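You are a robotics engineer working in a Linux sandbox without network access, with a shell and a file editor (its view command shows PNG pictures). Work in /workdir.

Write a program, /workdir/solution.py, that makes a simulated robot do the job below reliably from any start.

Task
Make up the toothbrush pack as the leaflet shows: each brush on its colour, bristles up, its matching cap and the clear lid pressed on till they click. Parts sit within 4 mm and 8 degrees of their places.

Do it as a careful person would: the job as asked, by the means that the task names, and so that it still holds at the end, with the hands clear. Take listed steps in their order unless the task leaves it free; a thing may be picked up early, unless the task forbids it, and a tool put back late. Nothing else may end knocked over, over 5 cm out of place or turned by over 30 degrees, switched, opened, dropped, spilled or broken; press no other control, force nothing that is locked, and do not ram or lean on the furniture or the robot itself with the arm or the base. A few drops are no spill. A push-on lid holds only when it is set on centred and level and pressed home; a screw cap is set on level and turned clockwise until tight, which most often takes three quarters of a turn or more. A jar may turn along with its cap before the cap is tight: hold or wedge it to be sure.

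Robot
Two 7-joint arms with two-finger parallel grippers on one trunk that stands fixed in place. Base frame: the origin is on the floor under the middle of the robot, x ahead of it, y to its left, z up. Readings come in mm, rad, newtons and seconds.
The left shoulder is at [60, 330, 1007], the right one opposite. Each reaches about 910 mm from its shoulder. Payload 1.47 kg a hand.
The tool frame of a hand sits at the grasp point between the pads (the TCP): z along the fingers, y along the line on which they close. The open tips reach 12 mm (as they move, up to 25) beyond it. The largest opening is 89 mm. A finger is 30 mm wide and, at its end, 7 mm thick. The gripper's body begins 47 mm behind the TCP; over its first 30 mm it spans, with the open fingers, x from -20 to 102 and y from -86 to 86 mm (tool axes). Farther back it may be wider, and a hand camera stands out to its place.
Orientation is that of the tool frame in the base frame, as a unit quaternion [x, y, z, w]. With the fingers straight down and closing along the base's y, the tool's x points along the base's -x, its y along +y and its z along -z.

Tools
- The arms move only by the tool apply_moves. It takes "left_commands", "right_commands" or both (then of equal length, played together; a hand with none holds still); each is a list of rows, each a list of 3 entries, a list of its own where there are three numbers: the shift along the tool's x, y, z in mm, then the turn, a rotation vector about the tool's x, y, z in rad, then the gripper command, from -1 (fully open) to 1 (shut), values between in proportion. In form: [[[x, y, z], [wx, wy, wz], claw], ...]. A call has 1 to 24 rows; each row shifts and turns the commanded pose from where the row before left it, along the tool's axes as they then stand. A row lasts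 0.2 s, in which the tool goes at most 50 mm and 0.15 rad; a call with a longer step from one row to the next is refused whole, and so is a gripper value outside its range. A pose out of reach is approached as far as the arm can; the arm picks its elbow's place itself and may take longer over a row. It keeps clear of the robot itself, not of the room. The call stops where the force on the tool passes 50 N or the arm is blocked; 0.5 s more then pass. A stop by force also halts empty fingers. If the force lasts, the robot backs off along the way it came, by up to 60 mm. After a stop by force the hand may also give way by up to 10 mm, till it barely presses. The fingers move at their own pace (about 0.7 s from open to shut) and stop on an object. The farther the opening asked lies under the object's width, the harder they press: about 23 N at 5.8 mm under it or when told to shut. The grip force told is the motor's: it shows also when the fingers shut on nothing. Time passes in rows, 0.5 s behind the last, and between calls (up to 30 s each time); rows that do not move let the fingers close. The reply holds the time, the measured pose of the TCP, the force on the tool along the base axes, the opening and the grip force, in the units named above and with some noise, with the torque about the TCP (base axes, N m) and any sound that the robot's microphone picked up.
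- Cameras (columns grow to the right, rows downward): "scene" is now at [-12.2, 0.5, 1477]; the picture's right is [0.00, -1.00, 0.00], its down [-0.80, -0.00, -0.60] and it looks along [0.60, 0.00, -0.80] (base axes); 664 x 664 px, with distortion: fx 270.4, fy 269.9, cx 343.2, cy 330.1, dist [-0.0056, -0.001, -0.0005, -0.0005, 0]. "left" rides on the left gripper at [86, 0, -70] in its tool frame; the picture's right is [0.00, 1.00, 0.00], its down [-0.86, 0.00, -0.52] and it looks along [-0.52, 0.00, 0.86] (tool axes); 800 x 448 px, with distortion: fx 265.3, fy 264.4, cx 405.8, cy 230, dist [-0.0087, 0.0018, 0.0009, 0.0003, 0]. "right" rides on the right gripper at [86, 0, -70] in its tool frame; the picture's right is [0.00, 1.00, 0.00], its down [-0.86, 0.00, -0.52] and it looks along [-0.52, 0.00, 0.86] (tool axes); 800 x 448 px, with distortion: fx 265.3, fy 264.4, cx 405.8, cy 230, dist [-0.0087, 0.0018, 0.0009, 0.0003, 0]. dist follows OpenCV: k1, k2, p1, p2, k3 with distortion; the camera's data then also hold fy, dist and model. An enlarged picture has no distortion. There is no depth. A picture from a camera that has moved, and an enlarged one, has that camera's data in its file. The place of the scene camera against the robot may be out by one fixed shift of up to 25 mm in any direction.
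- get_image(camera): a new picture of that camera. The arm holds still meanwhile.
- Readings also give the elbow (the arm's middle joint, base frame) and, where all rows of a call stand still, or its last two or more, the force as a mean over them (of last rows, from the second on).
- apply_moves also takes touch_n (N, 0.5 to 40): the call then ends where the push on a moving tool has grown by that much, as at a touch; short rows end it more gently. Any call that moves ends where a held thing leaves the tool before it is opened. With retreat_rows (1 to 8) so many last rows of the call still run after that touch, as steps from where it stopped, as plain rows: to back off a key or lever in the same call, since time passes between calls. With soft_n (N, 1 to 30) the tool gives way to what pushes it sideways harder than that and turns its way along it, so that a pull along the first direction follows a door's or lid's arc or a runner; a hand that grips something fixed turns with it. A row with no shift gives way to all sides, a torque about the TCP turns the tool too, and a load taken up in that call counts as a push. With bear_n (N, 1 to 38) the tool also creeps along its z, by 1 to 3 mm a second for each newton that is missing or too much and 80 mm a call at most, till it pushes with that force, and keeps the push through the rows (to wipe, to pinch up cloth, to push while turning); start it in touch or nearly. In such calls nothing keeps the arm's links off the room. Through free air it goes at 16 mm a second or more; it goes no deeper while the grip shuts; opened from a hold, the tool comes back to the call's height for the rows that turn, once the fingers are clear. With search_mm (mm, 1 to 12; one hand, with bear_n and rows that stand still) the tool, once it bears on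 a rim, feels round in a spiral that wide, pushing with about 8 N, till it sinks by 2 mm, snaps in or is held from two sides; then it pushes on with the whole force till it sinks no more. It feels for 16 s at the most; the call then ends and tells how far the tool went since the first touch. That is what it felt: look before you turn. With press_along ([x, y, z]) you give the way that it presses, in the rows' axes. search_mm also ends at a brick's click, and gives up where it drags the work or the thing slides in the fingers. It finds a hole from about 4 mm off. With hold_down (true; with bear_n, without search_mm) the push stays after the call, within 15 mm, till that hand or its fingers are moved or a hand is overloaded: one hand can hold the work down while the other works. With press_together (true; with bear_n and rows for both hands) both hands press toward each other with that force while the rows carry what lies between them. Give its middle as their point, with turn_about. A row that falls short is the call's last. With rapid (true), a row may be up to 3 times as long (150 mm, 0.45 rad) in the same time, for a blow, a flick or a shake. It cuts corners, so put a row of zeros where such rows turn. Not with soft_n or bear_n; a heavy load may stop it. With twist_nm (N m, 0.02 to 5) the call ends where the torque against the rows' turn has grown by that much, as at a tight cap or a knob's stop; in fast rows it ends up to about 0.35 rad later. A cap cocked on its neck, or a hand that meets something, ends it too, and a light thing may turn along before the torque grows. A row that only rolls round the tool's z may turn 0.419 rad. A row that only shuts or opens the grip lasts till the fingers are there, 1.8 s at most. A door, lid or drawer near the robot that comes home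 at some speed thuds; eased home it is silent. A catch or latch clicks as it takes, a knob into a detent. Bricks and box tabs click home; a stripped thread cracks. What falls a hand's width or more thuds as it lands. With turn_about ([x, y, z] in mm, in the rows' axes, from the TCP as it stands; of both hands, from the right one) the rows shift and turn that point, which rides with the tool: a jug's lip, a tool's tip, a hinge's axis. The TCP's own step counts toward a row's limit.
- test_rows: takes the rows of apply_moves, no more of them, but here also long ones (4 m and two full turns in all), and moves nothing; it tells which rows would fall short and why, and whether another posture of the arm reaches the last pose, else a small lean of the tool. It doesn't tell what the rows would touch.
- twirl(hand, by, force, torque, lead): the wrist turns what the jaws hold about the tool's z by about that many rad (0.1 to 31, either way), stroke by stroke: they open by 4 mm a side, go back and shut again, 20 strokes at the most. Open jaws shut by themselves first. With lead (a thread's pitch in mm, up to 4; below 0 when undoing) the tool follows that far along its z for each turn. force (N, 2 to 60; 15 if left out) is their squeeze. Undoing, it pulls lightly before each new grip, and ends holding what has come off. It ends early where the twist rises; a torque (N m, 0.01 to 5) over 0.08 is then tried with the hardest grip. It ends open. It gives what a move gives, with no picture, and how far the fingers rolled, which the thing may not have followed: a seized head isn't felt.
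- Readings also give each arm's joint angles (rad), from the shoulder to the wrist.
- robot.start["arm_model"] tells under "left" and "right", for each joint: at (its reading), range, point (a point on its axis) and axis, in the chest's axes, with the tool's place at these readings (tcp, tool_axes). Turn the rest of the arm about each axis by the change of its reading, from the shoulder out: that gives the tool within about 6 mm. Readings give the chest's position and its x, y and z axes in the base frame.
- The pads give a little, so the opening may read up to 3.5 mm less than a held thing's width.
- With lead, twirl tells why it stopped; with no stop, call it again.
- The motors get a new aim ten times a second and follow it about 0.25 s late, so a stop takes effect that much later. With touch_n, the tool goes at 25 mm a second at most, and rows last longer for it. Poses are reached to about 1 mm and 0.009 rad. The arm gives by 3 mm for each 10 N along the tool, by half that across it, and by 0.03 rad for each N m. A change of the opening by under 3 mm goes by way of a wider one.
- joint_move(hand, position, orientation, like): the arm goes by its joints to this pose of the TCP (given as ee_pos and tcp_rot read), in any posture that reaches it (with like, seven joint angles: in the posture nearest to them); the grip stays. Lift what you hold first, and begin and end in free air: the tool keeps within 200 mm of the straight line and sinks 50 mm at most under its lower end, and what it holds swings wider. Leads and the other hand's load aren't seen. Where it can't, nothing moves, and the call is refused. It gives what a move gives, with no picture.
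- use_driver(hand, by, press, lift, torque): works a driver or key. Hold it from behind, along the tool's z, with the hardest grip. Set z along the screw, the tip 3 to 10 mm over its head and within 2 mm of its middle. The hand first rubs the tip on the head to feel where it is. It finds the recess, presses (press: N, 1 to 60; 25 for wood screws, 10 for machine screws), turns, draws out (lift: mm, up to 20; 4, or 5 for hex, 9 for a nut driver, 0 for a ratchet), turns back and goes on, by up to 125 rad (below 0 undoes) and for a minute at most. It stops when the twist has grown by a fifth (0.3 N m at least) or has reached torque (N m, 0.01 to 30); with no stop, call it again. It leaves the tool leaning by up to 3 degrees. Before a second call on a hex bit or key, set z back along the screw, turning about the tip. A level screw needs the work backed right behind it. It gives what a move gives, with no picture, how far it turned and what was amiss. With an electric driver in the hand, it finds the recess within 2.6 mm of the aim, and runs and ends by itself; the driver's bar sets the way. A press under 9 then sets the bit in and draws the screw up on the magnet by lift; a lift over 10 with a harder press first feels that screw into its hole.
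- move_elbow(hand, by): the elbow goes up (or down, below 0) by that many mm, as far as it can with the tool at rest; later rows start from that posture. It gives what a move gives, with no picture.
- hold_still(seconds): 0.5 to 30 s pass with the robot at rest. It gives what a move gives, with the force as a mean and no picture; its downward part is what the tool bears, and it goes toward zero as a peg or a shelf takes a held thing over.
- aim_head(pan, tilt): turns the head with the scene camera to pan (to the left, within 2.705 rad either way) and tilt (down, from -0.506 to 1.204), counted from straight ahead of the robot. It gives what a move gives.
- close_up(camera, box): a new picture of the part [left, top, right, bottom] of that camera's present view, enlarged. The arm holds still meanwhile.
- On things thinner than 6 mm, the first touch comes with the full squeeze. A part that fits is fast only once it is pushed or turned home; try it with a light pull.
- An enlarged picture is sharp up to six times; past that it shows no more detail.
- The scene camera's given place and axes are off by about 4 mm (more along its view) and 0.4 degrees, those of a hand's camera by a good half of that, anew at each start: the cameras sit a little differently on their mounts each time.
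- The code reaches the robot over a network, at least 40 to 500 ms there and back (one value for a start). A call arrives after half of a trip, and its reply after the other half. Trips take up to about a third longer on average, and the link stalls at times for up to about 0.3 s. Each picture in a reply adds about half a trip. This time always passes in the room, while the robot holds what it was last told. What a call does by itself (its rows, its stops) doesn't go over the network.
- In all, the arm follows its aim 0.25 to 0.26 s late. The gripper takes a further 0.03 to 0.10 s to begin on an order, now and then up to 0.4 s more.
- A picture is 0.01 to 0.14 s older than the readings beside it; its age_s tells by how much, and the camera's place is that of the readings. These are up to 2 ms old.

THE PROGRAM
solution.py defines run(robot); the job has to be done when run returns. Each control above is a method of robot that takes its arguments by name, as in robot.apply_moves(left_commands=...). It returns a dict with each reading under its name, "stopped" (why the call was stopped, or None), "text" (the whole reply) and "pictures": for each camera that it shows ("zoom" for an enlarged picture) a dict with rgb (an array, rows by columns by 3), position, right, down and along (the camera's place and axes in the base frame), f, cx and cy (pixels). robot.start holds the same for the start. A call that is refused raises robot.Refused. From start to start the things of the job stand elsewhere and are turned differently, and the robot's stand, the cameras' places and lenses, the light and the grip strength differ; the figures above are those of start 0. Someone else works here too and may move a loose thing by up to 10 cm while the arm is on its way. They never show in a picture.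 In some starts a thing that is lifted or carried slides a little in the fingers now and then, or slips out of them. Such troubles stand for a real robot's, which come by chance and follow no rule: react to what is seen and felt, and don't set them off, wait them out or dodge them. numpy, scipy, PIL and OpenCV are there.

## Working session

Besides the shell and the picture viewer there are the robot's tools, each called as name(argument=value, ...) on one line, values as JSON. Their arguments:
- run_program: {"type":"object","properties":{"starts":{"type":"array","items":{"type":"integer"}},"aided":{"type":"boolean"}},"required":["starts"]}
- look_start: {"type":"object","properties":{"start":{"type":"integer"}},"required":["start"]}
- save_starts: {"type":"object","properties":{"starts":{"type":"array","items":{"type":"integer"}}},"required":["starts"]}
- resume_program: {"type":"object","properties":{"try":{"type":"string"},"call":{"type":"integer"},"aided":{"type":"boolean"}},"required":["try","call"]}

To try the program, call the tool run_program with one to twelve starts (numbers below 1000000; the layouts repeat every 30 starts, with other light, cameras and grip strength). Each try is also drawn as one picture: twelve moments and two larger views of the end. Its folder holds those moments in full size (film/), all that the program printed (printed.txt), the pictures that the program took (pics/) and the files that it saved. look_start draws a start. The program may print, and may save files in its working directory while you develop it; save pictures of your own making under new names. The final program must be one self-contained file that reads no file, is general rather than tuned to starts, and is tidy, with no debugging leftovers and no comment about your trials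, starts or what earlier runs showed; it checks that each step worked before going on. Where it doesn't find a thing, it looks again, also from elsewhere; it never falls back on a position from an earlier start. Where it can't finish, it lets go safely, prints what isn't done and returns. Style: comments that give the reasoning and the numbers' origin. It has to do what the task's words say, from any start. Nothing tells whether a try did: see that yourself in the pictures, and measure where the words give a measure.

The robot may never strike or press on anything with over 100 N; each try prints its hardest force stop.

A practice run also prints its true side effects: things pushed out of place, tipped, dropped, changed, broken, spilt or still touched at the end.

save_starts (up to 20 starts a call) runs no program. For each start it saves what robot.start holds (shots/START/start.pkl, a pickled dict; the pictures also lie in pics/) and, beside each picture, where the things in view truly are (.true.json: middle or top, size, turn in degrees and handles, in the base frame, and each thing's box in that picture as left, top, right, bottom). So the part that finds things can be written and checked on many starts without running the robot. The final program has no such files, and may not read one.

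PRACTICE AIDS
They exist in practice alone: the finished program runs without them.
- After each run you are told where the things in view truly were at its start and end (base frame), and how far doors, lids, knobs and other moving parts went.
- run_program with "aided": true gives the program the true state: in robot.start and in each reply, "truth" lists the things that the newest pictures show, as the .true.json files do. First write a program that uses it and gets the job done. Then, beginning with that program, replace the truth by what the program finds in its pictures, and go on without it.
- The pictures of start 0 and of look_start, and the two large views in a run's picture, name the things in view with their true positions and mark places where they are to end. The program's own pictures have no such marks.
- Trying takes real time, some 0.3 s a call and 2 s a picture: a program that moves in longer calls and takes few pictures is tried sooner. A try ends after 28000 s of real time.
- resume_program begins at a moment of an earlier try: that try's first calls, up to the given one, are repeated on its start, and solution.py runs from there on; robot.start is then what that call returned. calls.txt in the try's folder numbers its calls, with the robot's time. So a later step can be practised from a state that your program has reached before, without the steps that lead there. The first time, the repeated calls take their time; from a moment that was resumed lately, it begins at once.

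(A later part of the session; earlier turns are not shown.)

```bash
mkdir -p /workdir/dev && cd /workdir && cat > dev/lib0.py <<'EOF'
import numpy as np, pickle, cv2
from scipy.spatial.transform import Rotation as Rot
from PIL import Image

def down(yaw=0.0, pitch=0.0):
    """fingers down; yaw about base z; pitch about tool y"""
    return Rot.from_euler('z', yaw).as_matrix() @ np.diag([-1., 1, -1]) @ Rot.from_euler('y', pitch).as_matrix()

class Arm:
    def __init__(s, robot, side):
        s.r, s.side = robot, side
        s.grip = -1.0
        s.take(robot.start)
    def take(s, rep):
        s.rep = rep
        s.p = np.array(rep[s.side + '_ee_pos'], float)
        s.R = Rot.from_quat(rep[s.side + '_tcp_rot']).as_matrix()
        s.gap = rep[s.side + '_finger_gap']
        s.F = np.array(rep[s.side + '_ft_force'])
        return rep
    def rows(s, p, R, step=40., astep=0.14, grip=None):
        g = s.grip if grip is None else grip
        d = np.asarray(p, float) - s.p
        w = Rot.from_matrix(s.R.T @ R).as_rotvec()
        n = int(max(1, np.ceil(np.linalg.norm(d) / step), np.ceil(np.linalg.norm(w) / astep)))
        out = []
        for i in range(n):
            Ri = s.R @ Rot.from_rotvec(w * i / n).as_matrix()
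            out.append([list(map(float, Ri.T @ d / n)), list(map(float, w / n)), g])
        return out
    def send(s, rows, **kw):
        for i in range(0, len(rows), 24):
            rep = s.take(s.r.apply_moves(**{s.side + '_commands': rows[i:i + 24]}, **kw))
            s.grip = rows[min(i+23,len(rows)-1)][2]
            if rep['stopped']:
                print('stopped', rep['stopped']); break
        return rep
    def go(s, p, R=None, step=40., grip=None, **kw):
        R = s.R if R is None else R
        rep = s.send(s.rows(p, R, step, grip=grip), **kw)
        print(s.side, 'go', np.round(p, 1), '->', s.p, 'rot err', np.round(Rot.from_matrix(s.R.T @ R).as_rotvec(), 3), 'F', s.F, 'gap', s.gap)
        return rep

def save(name, pic, extra=None):
    Image.fromarray(pic['rgb']).save(name + '.png')
    d = dict(pic); d['extra'] = extra
    pickle.dump(d, open(name + '.pkl', 'wb'))
def proj(pic, P):
    d = np.asarray(P, float) - pic['position']
    z = d @ pic['along']
    return np.stack([pic['cx'] + pic['f'] * (d @ pic['right']) / z, pic['cy'] + pic.get('fy', pic['f']) * (d @ pic['down']) / z], -1)
EOF
cat dev/lib0.py > solution.py; cat >> solution.py <<'EOF'

def run(robot):
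    T = {t['name']: t for t in robot.start['truth']}
    print(robot.start['truth'])
    r = robot.close_up(camera='scene', box=[295, 125, 445, 245]); print(r['text']); print({k: v for k, v in r['pictures']['zoom'].items() if k != 'rgb'}, r['pictures']['zoom']['rgb'].shape)
    save('leaf', r['pictures']['zoom'])
    R = Arm(robot, 'right'); L = Arm(robot, 'left')
    b = np.array(T['toothbrush pack base']['centre'])
    rep = R.go([b[0] - 60, b[1], 900], down(0, 0))
    print(rep['text'], rep['pictures'].keys())
    save('a', robot.get_image(camera='right')['pictures']['right'])
    r = robot.close_up(camera='right', box=[250, 100, 560, 350]); print(r['text'], r['pictures']['zoom']['rgb'].shape)
    save('a_z', r['pictures']['zoom'])
    rep = R.go([b[0] - 150, b[1], 930], down(0, -0.7))
    save('b', robot.get_image(camera='right')['pictures']['right'])
    r = robot.close_up(camera='right', box=[250, 100, 560, 350])
    save('b_z', r['pictures']['zoom'])
EOF
```

```text
(no output)
```

run_program(starts=[8], aided=true)

```text
start 8: the program ran to its end; ended at 8 s after 7 calls; force stops 0; side effects: none; picture: runs/003_start8/film.png
truly, at the start (base frame, mm): toothbrush pack base middle [763.0, 83.0, 750.0], turned 86.0 degrees; blue toothbrush middle [714.0, 355.0, 763.0], turned -178.0 degrees; pink toothbrush middle [614.0, 352.0, 763.0], turned -178.0 degrees; green toothbrush middle [764.0, 357.0, 763.0], turned -178.0 degrees; orange toothbrush middle [664.0, 353.0, 763.0], turned -178.0 degrees; blue brush cap middle [658.0, -167.0, 754.0], turned -180.0 degrees; pink brush cap middle [758.0, -167.0, 754.0], turned 180.0 degrees; green brush cap middle [608.0, -167.0, 754.0], turned 180.0 degrees; orange brush cap middle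 [708.0, -167.0, 754.0], turned 180.0 degrees; pack lid middle [683.0, -284.0, 769.0], turned 0.0 degrees
truly, at the end (base frame, mm): toothbrush pack base middle [763.0, 83.0, 750.0], turned 86.0 degrees; blue toothbrush middle [714.0, 355.0, 763.0], turned -178.0 degrees; pink toothbrush middle [614.0, 352.0, 763.0], turned -178.0 degrees; green toothbrush middle [764.0, 357.0, 763.0], turned -178.0 degrees; orange toothbrush middle [664.0, 353.0, 763.0], turned -178.0 degrees; blue brush cap middle [658.0, -167.0, 754.0], turned -180.0 degrees; pink brush cap middle [758.0, -167.0, 754.0], turned 180.0 degrees; green brush cap middle [608.0, -167.0, 754.0], turned 180.0 degrees; orange brush cap middle [708.0, -167.0, 754.0], turned 180.0 degrees; pack lid middle [683.0, -284.0, 769.0], turned 0.0 degrees; cap tray middle [683.0, -247.0, 747.0], turned -90.0 degrees; toothbrush pack leaflet middle [986.0, 29.0, 873.0], turned -87.0 degrees; toothbrush tray middle [689.0, 353.0, 747.0], turned -88.0 degrees
ze': [12.0, 16.0, 185.0], 'yaw': -178.0, 'tilt': 90, 'foot_top_z': [755.0, 771.0]}, {'name': 'orange toothbrush', 'centre': [664.0, 353.0, 763.0], 'size': [12.0, 16.0, 185.0], 'yaw': -178.0, 'tilt': 90, 'foot_top_z': [755.0, 771.0]}, {'name': 'blue brush cap', 'centre': [658.0, -167.0, 754.0], 'size': [16.0, 20.0, 36.0], 'yaw': -180.0, 'tilt': 90, 'foot_top_z': [744.0, 764.0]}, {'name': 'pink brush cap', 'centre': [758.0, -167.0, 754.0], 'size': [16.0, 20.0, 36.0], 'yaw': 180.0, 'tilt': 90, 'foot_top_z': [744.0, 764.0]}, {'name': 'green brush cap', 'centre': [608.0, -167.0, 754.0], 'size': [16.0, 20.0, 36.0], 'yaw': 180.0, 'tilt': 90, 'foot_top_z': [744.0, 764.0]}, {'name': 'orange brush cap', 'centre': [708.0, -167.0, 754.0], 'size': [16.0, 20.0, 36.0], 'yaw':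 180.0, 'tilt': 90, 'foot_top_z': [744.0, 764.0]}, {'name': 'pack lid', 'centre': [683.0, -284.0, 769.0], 'size': [207.0, 139.0, 50.0], 'yaw': 0.0, 'tilt': 0, 'foot_top_z': [744.0, 794.0]}]
4.42 times; it has an f, cx and cy of its own
{'position': array([ -16.5,    7.7, 1472.7]), 'right': array([ 0.0895, -0.996 ,  0.    ]), 'down': array([-0.8252, -0.0741, -0.56  ]), 'along': array([ 0.5577,  0.0501, -0.8285]), 'f': 1381.0, 'cx': 212.7, 'cy': 975.1, 'age_s': 0.046} (664, 664, 3)
right go [703.  83. 900.] -> [658.7 -62.7 916. ] rot err [-0.002  0.     0.002] F [ 0.  -0.1  0.3] gap 88.9
clock: 5.2
left_ee_pos: [317.8, 636.5, 1060.8]
left_tcp_rot: [0.0, 1.0, 0.0, 0.0]
left_ft_force: [-0.3, 0.4, -0.7]
left_wrist_torque: [0.03, -0.01, 0.02]
left_finger_gap: 88.6
left_grip_force: 0.0
left_joint angles: [-1.009, -0.269, 0.119, 2.049, 0.031, 1.361, 2.241]
left_elbow: [49.6, 303.7, 1305.1]
right_ee_pos: [658.7, -62.7, 916.0]
right_tcp_rot: [-0.001, 1.0, -0.001, 0.0]
right_ft_force: [0.0, -0.1, 0.3]
right_wrist_torque: [-0.02, 0.0, 0.0]
right_finger_gap: 88.9
right_grip_force: 0.2
right_joint angles: [1.033, 1.435, -1.841, 1.093, 1.569, 1.873, 3.061]
right_elbow: [251.7, -104.8, 1063.9]
right hand out of reach, approached as far as the arm can: row 16 (row 16: joint 7 at its end (1 is at the shoulder); short by 33.0 mm and 0.0 rad)
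right joints allow a turn about the tool's z of: [0.0, -6.109]
chest position: [-0.0, -0.0, 1007.0]
chest axes: [[1.0, 0.0001, 0.0], [-0.0001, 1.0, 0.0], [0.0, 0.0, 1.0]]
head pan, tilt: [0.089, 0.976] dict_keys([])
1.78 times; it has an f, cx and cy of its own (448, 800, 3)
right go [613.  83. 930.] -> [644.  -17.6 921.9] rot err [ 0.006 -0.486 -0.   ] F [-0.3  0.5  0.1] gap 88.9
```

```bash
cd /workdir; ls -R runs | head -60; cat runs/003_start8/calls.txt
```

```text
runs:
003_start8

runs/003_start8:
a.pkl
a.png
a_z.pkl
a_z.png
b.pkl
b.png
b_z.pkl
b_z.png
calls.txt
film
film.png
leaf.pkl
leaf.png
pics
printed.txt
solution.py

runs/003_start8/film:
00_0s.png
01_0s.png
02_0s.png
03_5s.png
04_5s.png
05_5s.png
06_5s.png
07_5s.png
08_5s.png
09_8s.png
10_8s.png
11_8s.png

runs/003_start8/pics:
000_left.json
000_left.png
000_right.json
000_right.png
000_scene.json
000_scene.png
001_zoom.json
001_zoom.png
004_right.json
004_right.png
005_zoom.json
005_zoom.png
007_right.json
007_right.png
008_zoom.json
008_zoom.png
1 0.1 s close_up
2 5.2 s apply_moves
3 5.3 s get_image
4 5.8 s close_up
5 7.6 s apply_moves
6 7.7 s get_image
7 8.2 s close_up
```

View /workdir/runs/003_start8/leaf.png

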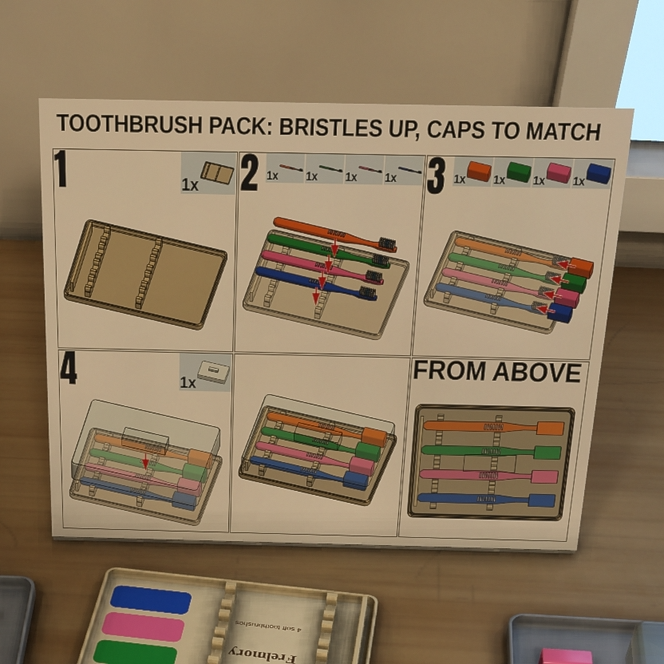

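View /workdir/runs/003_start8/b.png

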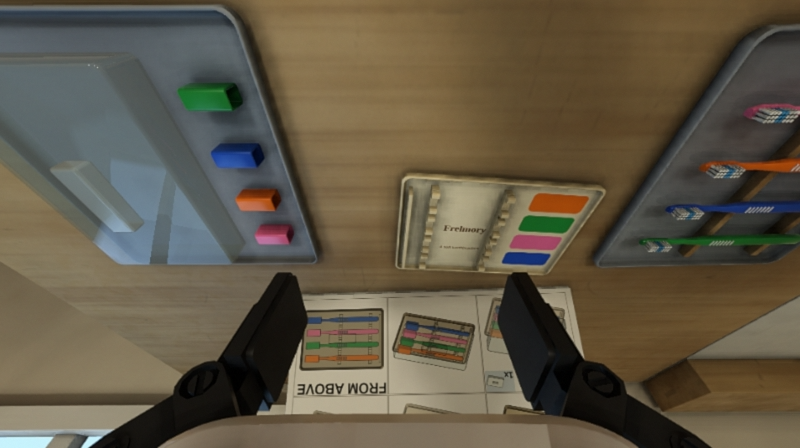

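View /workdir/runs/003_start8/film.png

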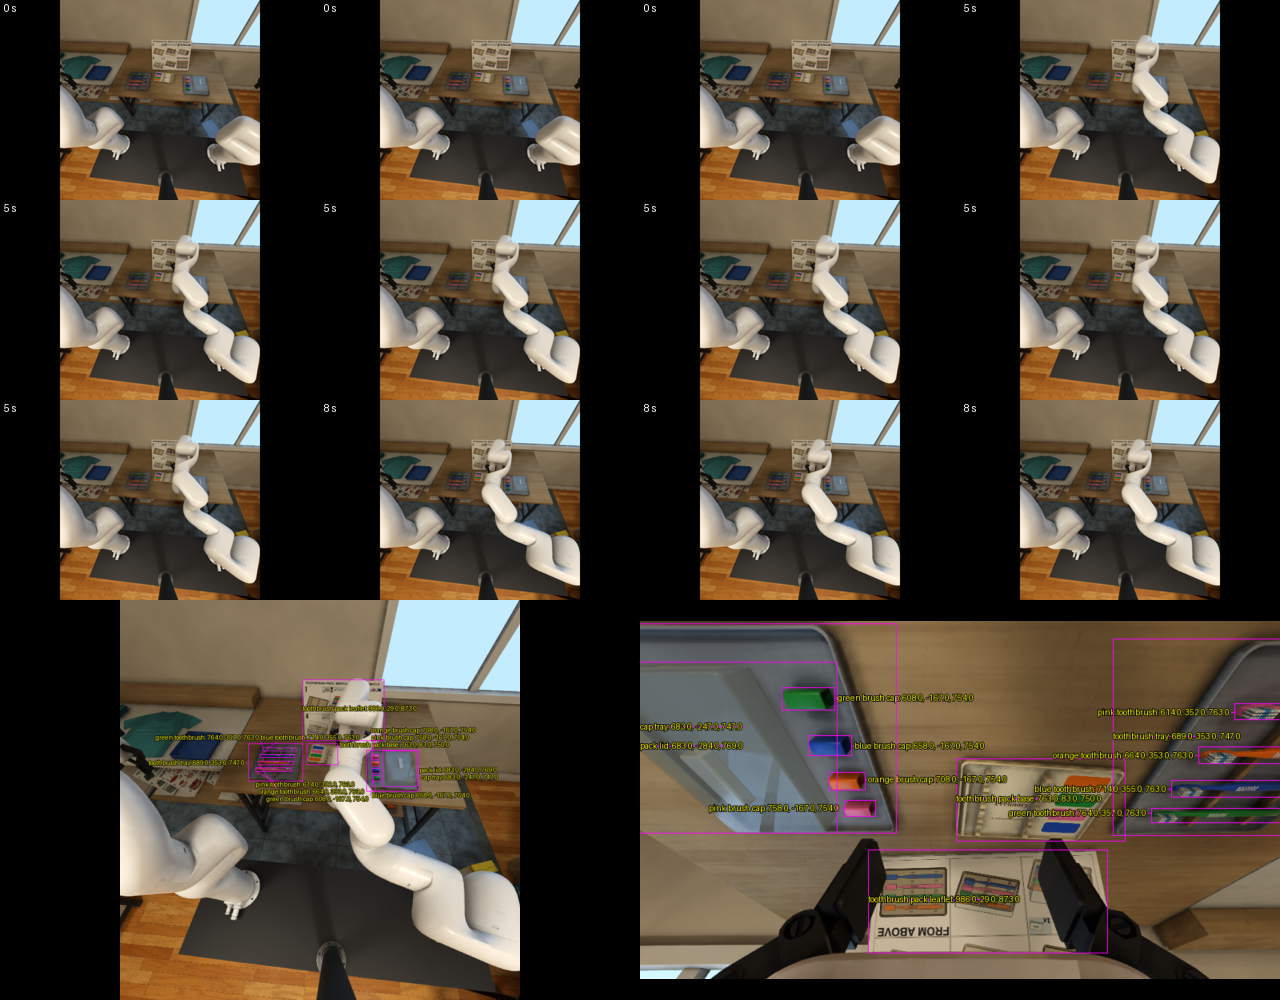

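```bash
cd /workdir && cat > dev/kin.py <<'EOF'

class Kin:
    def __init__(s, start, side):
        m = start['arm_model'][side]
        C = np.array(start['chest axes'], float).T; c = np.array(start['chest position'], float)
        s.q0 = np.array(m['at']); s.lo, s.hi = np.array(m['range']).T
        s.pt = np.array(m['point']) @ C.T + c
        s.ax = np.array(m['axis']) @ C.T; s.ax /= np.linalg.norm(s.ax, axis=1)[:, None]
        s.tcp = C @ np.array(m['tcp']) + c
        s.Rt = Rot.from_matrix(C @ np.array(m['tool_axes']).T).as_matrix()
        s.K = [np.array([[0, -a[2], a[1]], [a[2], 0, -a[0]], [-a[1], a[0], 0]]) for a in s.ax]
        s.K2 = [k @ k for k in s.K]
    def fk(s, q):
        R = np.eye(3); t = np.zeros(3); pts = np.empty((7, 3)); axs = np.empty((7, 3))
        for i in range(7):
            pts[i] = R @ s.pt[i] + t; axs[i] = R @ s.ax[i]
            d = q[i] - s.q0[i]
            Ri = np.eye(3) + np.sin(d) * s.K[i] + (1 - np.cos(d)) * s.K2[i]
            t = t + R @ (s.pt[i] - Ri @ s.pt[i]); R = R @ Ri
        return R @ s.tcp + t, R @ s.Rt, pts, axs
    def ik(s, p, R, q, iters=60, qref=None):
        q = np.array(q, float); qref = q.copy() if qref is None else qref
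        for it in range(iters):
            pp, RR, pts, axs = s.fk(q)
            e = np.r_[p - pp, 300 * Rot.from_matrix(R @ RR.T).as_rotvec()]
            J = np.vstack([np.cross(axs, pp - pts).T, 300 * axs.T])
            Ji = J.T @ np.linalg.inv(J @ J.T + 100 * np.eye(6))
            dq = Ji @ e
            if it < iters - 15: dq += (np.eye(7) - Ji @ J) @ (0.2 * (qref - q))
            dq *= min(1, 0.4 / (np.abs(dq).max() + 1e-9))
            q = np.clip(q + dq, s.lo + 0.03, s.hi - 0.03)
        return q, np.linalg.norm(e)
EOF
cat dev/lib0.py dev/kin.py > dev/t.py; cat >> dev/t.py <<'EOF'
st = pickle.load(open('shots/8/start.pkl','rb'))
k = Kin(st,'right')
print(k.fk(np.array([1.033, 1.435, -1.841, 1.093, 1.569, 1.873, 3.061]))[:3])
print(st['right_joint angles'], st['left_joint angles'])
for s in range(30):
    d=pickle.load(open(f'shots/{s}/start.pkl','rb')); print(s, d['left_joint angles'], d['right_joint angles'])
print(np.round(k.fk(np.zeros(7))[2]), np.round(k.fk(np.zeros(7))[3],2), np.round(k.fk(np.zeros(7))[1],2), k.fk(np.zeros(7))[0])
k = Kin(st,'left')
print(np.round(k.fk(np.zeros(7))[2]), np.round(k.fk(np.zeros(7))[3],2), np.round(k.fk(np.zeros(7))[1],2), k.fk(np.zeros(7))[0])
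EOF
python3 dev/t.py
```

```text
(array([658.82318817, -63.25470844, 915.45382721]), array([[-9.99998765e-01, -1.24905522e-03, -9.53731831e-04],
       [-1.24612612e-03,  9.99994524e-01, -3.06564784e-03],
       [ 9.57555773e-04, -3.06445558e-03, -9.99994846e-01]]), array([[  60.        , -330.        , 1007.        ],
       [  60.        , -330.        , 1007.        ],
       [ 208.67698263,  -80.67275348, 1046.70061685],
       [ 251.1432808 , -108.21126235, 1060.63273978],
       [ 583.30728137,  -56.54499988, 1162.30655178],
       [ 583.30728137,  -56.54499988, 1162.30655178],
       [ 658.9660572 ,  -62.7954744 , 1065.25305515]]))
[-0.59, 0.145, -0.042, 1.824, 0.007, 1.173, 2.508] [-1.009, -0.269, 0.119, 2.049, 0.031, 1.36, 2.241]
0 [-0.955, -0.265, 0.136, 2.147, 0.037, 1.257, 2.307] [1.456, -0.3, -0.867, 1.995, -0.234, 1.351, -2.478]
1 [0.922, -0.438, -0.476, 2.07, -0.197, 1.47, -2.637] [1.463, -0.469, -0.867, 2.073, -0.36, 1.396, -2.423]
2 [-0.937, -0.265, 0.14, 2.143, 0.038, 1.262, 2.328] [-0.625, 0.129, -0.103, 1.716, 0.014, 1.297, 2.41]
3 [0.92, -0.442, -0.476, 2.072, -0.199, 1.47, -2.637] [-0.157, 0.145, -0.536, 1.66, 0.075, 1.356, 2.436]
4 [-0.473, 0.133, -0.239, 1.726, 0.033, 1.286, 2.423] [-0.515, -0.272, -0.257, 2.133, -0.072, 1.274, 2.4]
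5 [1.019, -0.182, -0.492, 1.974, -0.087, 1.328, -2.588] [-1.232, 0.374, 1.555, 1.95, -0.4, 1.213, -2.672]
6 [-0.213, 0.145, -0.534, 1.651, 0.075, 1.365, 2.382] [-0.504, -0.272, -0.258, 2.136, -0.072, 1.271, 2.409]
7 [0.745, -0.276, -0.094, 1.997, -0.026, 1.421, -2.484] [1.401, -0.543, -0.794, 2.03, -0.379, 1.517, -2.435]
8 [-1.009, -0.269, 0.119, 2.049, 0.031, 1.36, 2.241] [-0.59, 0.145, -0.042, 1.824, 0.007, 1.173, 2.508]
9 [1.719, -0.41, -1.279, 2.049, -0.417, 1.244, -2.536] [-0.92, 0.707, 1.51, 1.705, -0.714, 1.429, -2.449]
10 [1.182, -0.468, -0.654, 2.039, -0.279, 1.487, -2.536] [0.468, -0.045, 0.091, 1.854, 0.003, 1.332, -2.585]
11 [0.691, -0.269, -0.251, 2.082, -0.068, 1.319, -2.676] [-0.639, 0.133, -0.056, 1.763, 0.007, 1.244, 2.445]
12 [1.232, -0.492, -0.874, 2.091, -0.379, 1.395, -2.653] [-0.607, 0.134, -0.052, 1.768, 0.007, 1.239, 2.48]
13 [1.351, -0.351, -1.143, 2.093, -0.339, 1.218, -2.789] [-0.443, 0.133, -0.234, 1.726, 0.031, 1.286, 2.457]
14 [0.67, -0.319, -0.253, 2.049, -0.08, 1.403, -2.698] [1.309, -0.222, -0.949, 2.117, -0.195, 1.162, -2.691]
15 [1.278, -0.492, -0.951, 2.101, -0.405, 1.36, -2.665] [-0.969, -0.284, 0.346, 1.998, 0.096, 1.412, 2.491]
16 [0.672, -0.311, -0.25, 2.023, -0.077, 1.421, -2.697] [1.59, -0.705, -1.044, 2.203, -0.607, 1.384, -2.34]
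17 [-0.48, 0.131, -0.243, 1.702, 0.031, 1.314, 2.412] [-0.503, -0.272, -0.258, 2.138, -0.072, 1.269, 2.41]
18 [1.391, -0.332, -1.054, 2.1, -0.305, 1.225, -2.674] [1.382, -0.595, -0.81, 2.147, -0.422, 1.443, -2.417]
19 [1.185, -0.51, -0.787, 2.096, -0.356, 1.431, -2.625] [-0.552, 0.389, 0.883, 1.621, -0.311, 1.279, -2.756]
20 [0.674, -0.332, -0.264, 2.114, -0.087, 1.349, -2.7] [-0.185, 0.145, -0.522, 1.705, 0.075, 1.311, 2.421]
21 [0.688, -0.234, -0.243, 2.159, -0.059, 1.21, -2.67] [-0.923, -0.269, 0.143, 2.105, 0.04, 1.304, 2.346]
22 [0.674, -0.323, -0.269, 2.189, -0.089, 1.265, -2.698] [1.484, -0.421, -0.878, 2.026, -0.326, 1.403, -2.433]
23 [0.667, -0.332, -0.257, 2.058, -0.084, 1.407, -2.704] [-0.602, 0.136, -0.054, 1.782, 0.007, 1.223, 2.482]
24 [0.705, -0.208, -0.229, 1.981, -0.047, 1.361, -2.651] [-0.915, -0.271, 0.145, 2.086, 0.04, 1.323, 2.356]
25 [0.173, 0.091, 0.195, 1.909, -0.019, 1.145, -2.768] [1.321, -0.199, -1.072, 2.04, -0.187, 1.204, -2.815]
26 [1.768, -0.592, -1.466, 1.726, -0.59, 1.499, -2.772] [0.122, 0.175, 0.428, 1.655, -0.073, 1.33, -2.581]
27 [0.672, -0.333, -0.262, 2.101, -0.087, 1.363, -2.702] [1.51, -0.365, -0.899, 1.991, -0.288, 1.389, -2.443]
28 [0.927, -0.178, -0.412, 1.993, -0.073, 1.312, -2.604] [1.405, -0.539, -0.798, 2.033, -0.377, 1.508, -2.433]
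29 [0.663, -0.339, -0.255, 2.046, -0.086, 1.426, -2.707] [1.401, -0.559, -0.815, 2.101, -0.4, 1.454, -2.423]
[[  60. -330. 1007.]
 [  60. -330. 1007.]
 [  60. -330. 1300.]
 [ 112. -330. 1300.]
 [  35. -330. 1643.]
 [  35. -330. 1643.]
 [ -41. -330. 1740.]] [[ 0.  0.  1.]
 [-0.  1.  0.]
 [-0. -0.  1.]
 [ 0.  1. -0.]
 [-0.  0.  1.]
 [ 0.  1. -0.]
 [ 0.  0.  1.]] [[-1.  0.  0.]
 [-0. -1.  0.]
 [ 0.  0.  1.]] [ -40.98807404 -329.92853782 1889.35169529]
[[  60.  330. 1007.]
 [  60.  330. 1007.]
 [  60.  330. 1300.]
 [ 113.  330. 1300.]
 [  35.  330. 1642.]
 [  35.  330. 1642.]
 [ -41.  330. 1739.]] [[ 0.  0. -1.]
 [-0.  1.  0.]
 [-0.  0. -1.]
 [-0.  1.  0.]
 [-0.  0. -1.]
 [-0.  1. -0.]
 [-0. -0. -1.]] [[-1.  0.  0.]
 [-0. -1.  0.]
 [ 0.  0.  1.]] [ -40.86628753  329.98690293 1889.29306438]
```

```bash
cd /workdir && cat >> dev/kin.py <<'EOF'

def best_q(k, side, p, R, qnow):
    best = None
    az = np.arctan2(p[1] - k.pt[0][1], p[0] - k.pt[0][0])
    sg = 1 if side == 'right' else -1
    for j7 in (-2.5, 0, 2.5):
        q = np.array([sg * az, 0.6, 0, 1.3, 0, 1.2, j7])
        q, e = k.ik(p, R, q)
        c = e + 0.3 * np.abs(q - qnow).sum()
        if best is None or c < best[0]: best = (c, q, e)
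    return best[1], best[2]

def jmove(A, k, p, R):
    q, e = best_q(k, A.side, np.array(p, float), R, np.array(A.rep[A.side + '_joint angles']))
    try:
        rep = A.take(A.r.joint_move(hand=A.side, position=list(map(float, p)), orientation=list(map(float, Rot.from_matrix(R).as_quat())), like=list(map(float, q))))
        print('jmove', np.round(p), 'ik', np.round(q, 2), round(e, 1), '->', A.p, rep[A.side + '_joint angles'], rep['stopped'], rep['clock'])
        return True
    except A.r.Refused as ex:
        print('refused', np.round(p), np.round(q, 2), e, ex); return False

CAM = np.array([86., 0, -70]); ALONG = np.array([-0.5176, 0, 0.8556])
def view_pose(target, dist, yaw, pitch, roll=0.0, off=0.3):
    """hand pose that has target at dist from camera, `off` rad above the picture's middle"""
    R = down(yaw, pitch) @ Rot.from_euler('x', roll).as_matrix()
    d = Rot.from_euler('y', off).as_matrix() @ ALONG
    return np.array(target, float) - R @ (CAM + dist * d), R
def zoom(robot, cam, pic, P, half, name):
    u = proj(pic, P); h = half; w = half * 800 / 448
    box = [int(max(0, u[0] - w)), int(max(0, u[1] - h)), int(min(800, u[0] + w)), int(min(448, u[1] + h))]
    z = robot.close_up(camera=cam, box=box)['pictures']['zoom']; save(name, z); return z
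EOF
cat dev/lib0.py dev/kin.py > solution.py; cat >> solution.py <<'EOF'

def run(robot):
    T = {t['name']: t for t in robot.start['truth']}
    print(T)
    R = Arm(robot, 'right'); L = Arm(robot, 'left')
    kR, kL = Kin(robot.start, 'right'), Kin(robot.start, 'left')
    b = np.array(T['toothbrush pack base']['centre']); by = np.radians(T['toothbrush pack base']['yaw'])
    br = np.array(T['pink toothbrush']['centre'])
    cp = np.array(T['green brush cap']['centre'])
    ld = np.array(T['pack lid']['centre'])
    ex = np.array([np.cos(by), np.sin(by), 0])
    def shot(A, k, name, target, dist, yaw, pitch, half, roll=0):
        p, Rm = view_pose(target, dist, yaw, pitch, roll)
        if p[2] < 815: print('low', name, p); return
        if not jmove(A, k, p, Rm): return
        pic = robot.get_image(camera=A.side)['pictures'][A.side]; save(name, pic)
        zoom(robot, A.side, pic, target, half, name + '_z')
        return pic
    shot(L, kL, 'brush_top', br, 200, 0, 0.24, 80)
    pic = shot(L, kL, 'brush_side', br, 230, 0, -0.6, 70)
    if pic:
        zoom(robot, 'left', pic, br + [0, -75, 0], 38, 'brush_side_head')
    jmove(L, kL, [400, 450, 1000], down(0))
    shot(R, kR, 'cap_top', cp, 170, 0, 0.24, 40)
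    shot(R, kR, 'cap_end', cp, 220, -np.pi/2, -0.6, 38)
    shot(R, kR, 'cap_end2', cp, 260, np.pi/2, -0.5, 38)
    shot(R, kR, 'lid_top', ld, 250, 0, 0.24, 130)
    shot(R, kR, 'lid_side', ld, 280, 0, -0.5, 100)
    pic = shot(R, kR, 'base_top', b, 200, by - np.pi / 2, 0.24, 110)
    if pic:
        for i, d in enumerate((-70, 0, 70)): zoom(robot, 'right', pic, b + d * ex, 60, f'base_top{i}')
    pic = shot(R, kR, 'base_side', b, 230, by - np.pi / 2, -0.6, 80)
    if pic:
        for i, d in enumerate((-70, 0, 70)): zoom(robot, 'right', pic, b + d * ex, 40, f'base_side{i}')
    pic = shot(R, kR, 'base_end', b, 230, by, -0.6, 80)
    if pic:
        for i, d in enumerate((-70, 0, 70)): zoom(robot, 'right', pic, b + d * ex, 45, f'base_end{i}')
EOF
```

```text
(no output)
```

run_program(starts=[21], aided=true)

```text
start 21: the program ran to its end; ended at 52 s after 39 calls; force stops 0; side effects: none; picture: runs/004_start21/film.png
truly, at the start (base frame, mm): toothbrush pack base middle [601.0, -40.0, 750.0], turned 78.0 degrees; blue toothbrush middle [683.0, 250.0, 763.0], turned -174.0 degrees; pink toothbrush middle [583.0, 240.0, 763.0], turned -174.0 degrees; green toothbrush middle [733.0, 255.0, 763.0], turned -174.0 degrees; orange toothbrush middle [633.0, 245.0, 763.0], turned -174.0 degrees; blue brush cap middle [658.0, -217.0, 754.0], turned 180.0 degrees; pink brush cap middle [758.0, -217.0, 754.0], turned 180.0 degrees; green brush cap middle [608.0, -217.0, 754.0], turned 180.0 degrees; orange brush cap middle [708.0, -217.0, 754.0], turned 180.0 degrees; pack lid middle [683.0, -334.0, 769.0], turned 0.0 degrees; toothbrush tray middle [658.0, 246.0, 747.0], turned -84.0 degrees
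truly, at the end (base frame, mm): toothbrush pack base middle [601.0, -40.0, 750.0], turned 78.0 degrees; blue toothbrush middle [683.0, 250.0, 763.0], turned -174.0 degrees; pink toothbrush middle [583.0, 240.0, 763.0], turned -174.0 degrees; green toothbrush middle [733.0, 255.0, 763.0], turned -174.0 degrees; orange toothbrush middle [633.0, 245.0, 763.0], turned -174.0 degrees; blue brush cap middle [658.0, -217.0, 754.0], turned 180.0 degrees; pink brush cap middle [758.0, -217.0, 754.0], turned 180.0 degrees; green brush cap middle [608.0, -217.0, 754.0], turned 180.0 degrees; orange brush cap middle [708.0, -217.0, 754.0], turned 180.0 degrees; pack lid middle [683.0, -334.0, 769.0], turned 0.0 degrees; cap tray middle [683.0, -297.0, 747.0], turned -90.0 degrees; toothbrush tray middle [658.0, 246.0, 747.0], turned -84.0 degrees; toothbrush pack leaflet middle [968.0, -1.0, 873.0], turned -89.0 degrees
tre': [758.0, -217.0, 754.0], 'size': [16.0, 20.0, 36.0], 'yaw': 180.0, 'tilt': 90, 'foot_top_z': [744.0, 764.0]}, 'green brush cap': {'name': 'green brush cap', 'centre': [608.0, -217.0, 754.0], 'size': [16.0, 20.0, 36.0], 'yaw': 180.0, 'tilt': 90, 'foot_top_z': [744.0, 764.0]}, 'orange brush cap': {'name': 'orange brush cap', 'centre': [708.0, -217.0, 754.0], 'size': [16.0, 20.0, 36.0], 'yaw': 180.0, 'tilt': 90, 'foot_top_z': [744.0, 764.0]}, 'pack lid': {'name': 'pack lid', 'centre': [683.0, -334.0, 769.0], 'size': [207.0, 139.0, 50.0], 'yaw': 0.0, 'tilt': 0, 'foot_top_z': [744.0, 794.0]}, 'toothbrush tray': {'name': 'toothbrush tray', 'centre': [658.0, 246.0, 747.0], 'size': [240.0, 260.0, 15.0], 'yaw': -84.0, 'tilt': 0, 'foot_top_z': [740.0, 755.0]}}
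jmove [649. 240. 875.] ik [ 0.08  0.73  0.09  1.24 -0.03  1.42 -2.98] 0.0 -> [649.  240.5 874.2] [0.058, 0.733, 0.12, 1.23, -0.04, 1.421, -2.974] None 1.9
jmove [522. 240. 907.] ik [ 0.03 -0.14  0.09  2.62 -0.73  0.08 -2.31] 0.0 -> [520.9 239.5 906.4] [0.033, -0.143, 0.082, 2.625, -0.749, 0.079, -2.293] None 5.2
jmove [ 400  450 1000] ik [-0.38 -0.39  0.04  2.33  0.02  1.2   2.79] 0.0 -> [ 399.9  450.2 1000.1] [-0.41, -0.394, 0.059, 2.334, 0.026, 1.197, 2.777] None 12.9
jmove [ 674. -217.  836.] ik [ 0.12  0.9   0.09  1.06 -0.03  1.43 -2.95] 0.0 -> [ 674.6 -216.2  835.6] [0.099, 0.899, 0.124, 1.056, -0.056, 1.424, -2.937] None 19.6
jmove [ 608. -163.  891.] ik [ 0.47  0.64  0.04  1.41 -0.55  1.44 -0.89] 0.0 -> [ 608.  -163.   891.3] [0.478, 0.641, 0.031, 1.407, -0.536, 1.438, -0.897] None 23.6
jmove [ 608. -284.  925.] ik [ 0.02  0.34 -0.13  1.78  0.6   1.16  1.18] 0.0 -> [ 608.4 -284.8  925.3] [0.035, 0.346, -0.159, 1.768, 0.602, 1.175, 1.176] None 27.5
refused [ 749. -334.  931.] [-0.01  1.3  -0.09  0.08  0.09  1.97  3.02] 51.715747445960766 it found no way there; nothing moved
jmove [ 602. -334.  955.] ik [-0.08 -0.02  0.07  2.3   0.01  0.36  3.02] 29.3 -> [ 602.3 -334.5  954.3] [-1.176, -0.04, 1.169, 2.302, 0.105, 0.356, 3.06] None 31.4
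jmove [666. -54. 862.] ik [ 0.3   1.2   0.32  0.47 -0.15  1.69 -2.49] 0.0 -> [665.5 -53.4 861.6] [0.271, 1.197, 0.44, 0.489, -0.258, 1.682, -2.459] None 39.2
jmove [541. -27. 894.] ik [ 0.55  0.23  0.12  2.1  -0.93  0.6  -1.53] 0.0 -> [540.6 -27.7 894.2] [0.518, 0.232, 0.154, 2.105, -0.944, 0.611, -1.527] None 43.9
jmove [ 588. -100.  894.] ik [0.14 0.3  0.14 2.01 0.8  0.71 1.46] 0.0 -> [ 588.1 -100.1  893.7] [0.154, 0.297, 0.124, 2.004, 0.799, 0.717, 1.463] None 49.9
```

```bash
cd /workdir; cat > dev/mont.py <<'EOF'
import sys
from PIL import Image, ImageDraw
out, cols = sys.argv[1], int(sys.argv[2]); fs = sys.argv[3:]
ims = [Image.open(f).convert('RGB') for f in fs]
w = max(i.width for i in ims); h = max(i.height for i in ims)
W = Image.new('RGB', (w * cols, h * ((len(ims) + cols - 1) // cols)))
for n, (i, f) in enumerate(zip(ims, fs)):
    ImageDraw.Draw(i).text((3, 3), f.split('/')[-1], fill=(255, 255, 0))
    W.paste(i, ((n % cols) * w, (n // cols) * h))
if W.width > 1600: W = W.resize((1600, W.height * 1600 // W.width), Image.LANCZOS)
W.save(out)
EOF
cd runs/004_start21; ls; python3 ../../dev/mont.py ../../m1.png 2 base_top_z.png base_top0.png base_top1.png base_top2.png base_side_z.png base_end_z.png; python3 ../../dev/mont.py ../../m2.png 2 base_side0.png base_side1.png base_side2.png base_end0.png base_end1.png base_end2.png;  python3 ../../dev/mont.py ../../m3.png 2 brush_top_z.png brush_side_z.png brush_side_head.png cap_top_z.png cap_end_z.png cap_end2_z.png lid_side_z.png base_top.png
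```

```text
base_end.pkl
base_end.png
base_end0.pkl
base_end0.png
base_end1.pkl
base_end1.png
base_end2.pkl
base_end2.png
base_end_z.pkl
base_end_z.png
base_side.pkl
base_side.png
base_side0.pkl
base_side0.png
base_side1.pkl
base_side1.png
base_side2.pkl
base_side2.png
base_side_z.pkl
base_side_z.png
base_top.pkl
base_top.png
base_top0.pkl
base_top0.png
base_top1.pkl
base_top1.png
base_top2.pkl
base_top2.png
base_top_z.pkl
base_top_z.png
brush_side.pkl
brush_side.png
brush_side_head.pkl
brush_side_head.png
brush_side_z.pkl
brush_side_z.png
brush_top.pkl
brush_top.png
brush_top_z.pkl
brush_top_z.png
calls.txt
cap_end.pkl
cap_end.png
cap_end2.pkl
cap_end2.png
cap_end2_z.pkl
cap_end2_z.png
cap_end_z.pkl
cap_end_z.png
cap_top.pkl
cap_top.png
cap_top_z.pkl
cap_top_z.png
film
film.png
lid_side.pkl
lid_side.png
lid_side_z.pkl
lid_side_z.png
pics
printed.txt
solution.py
```

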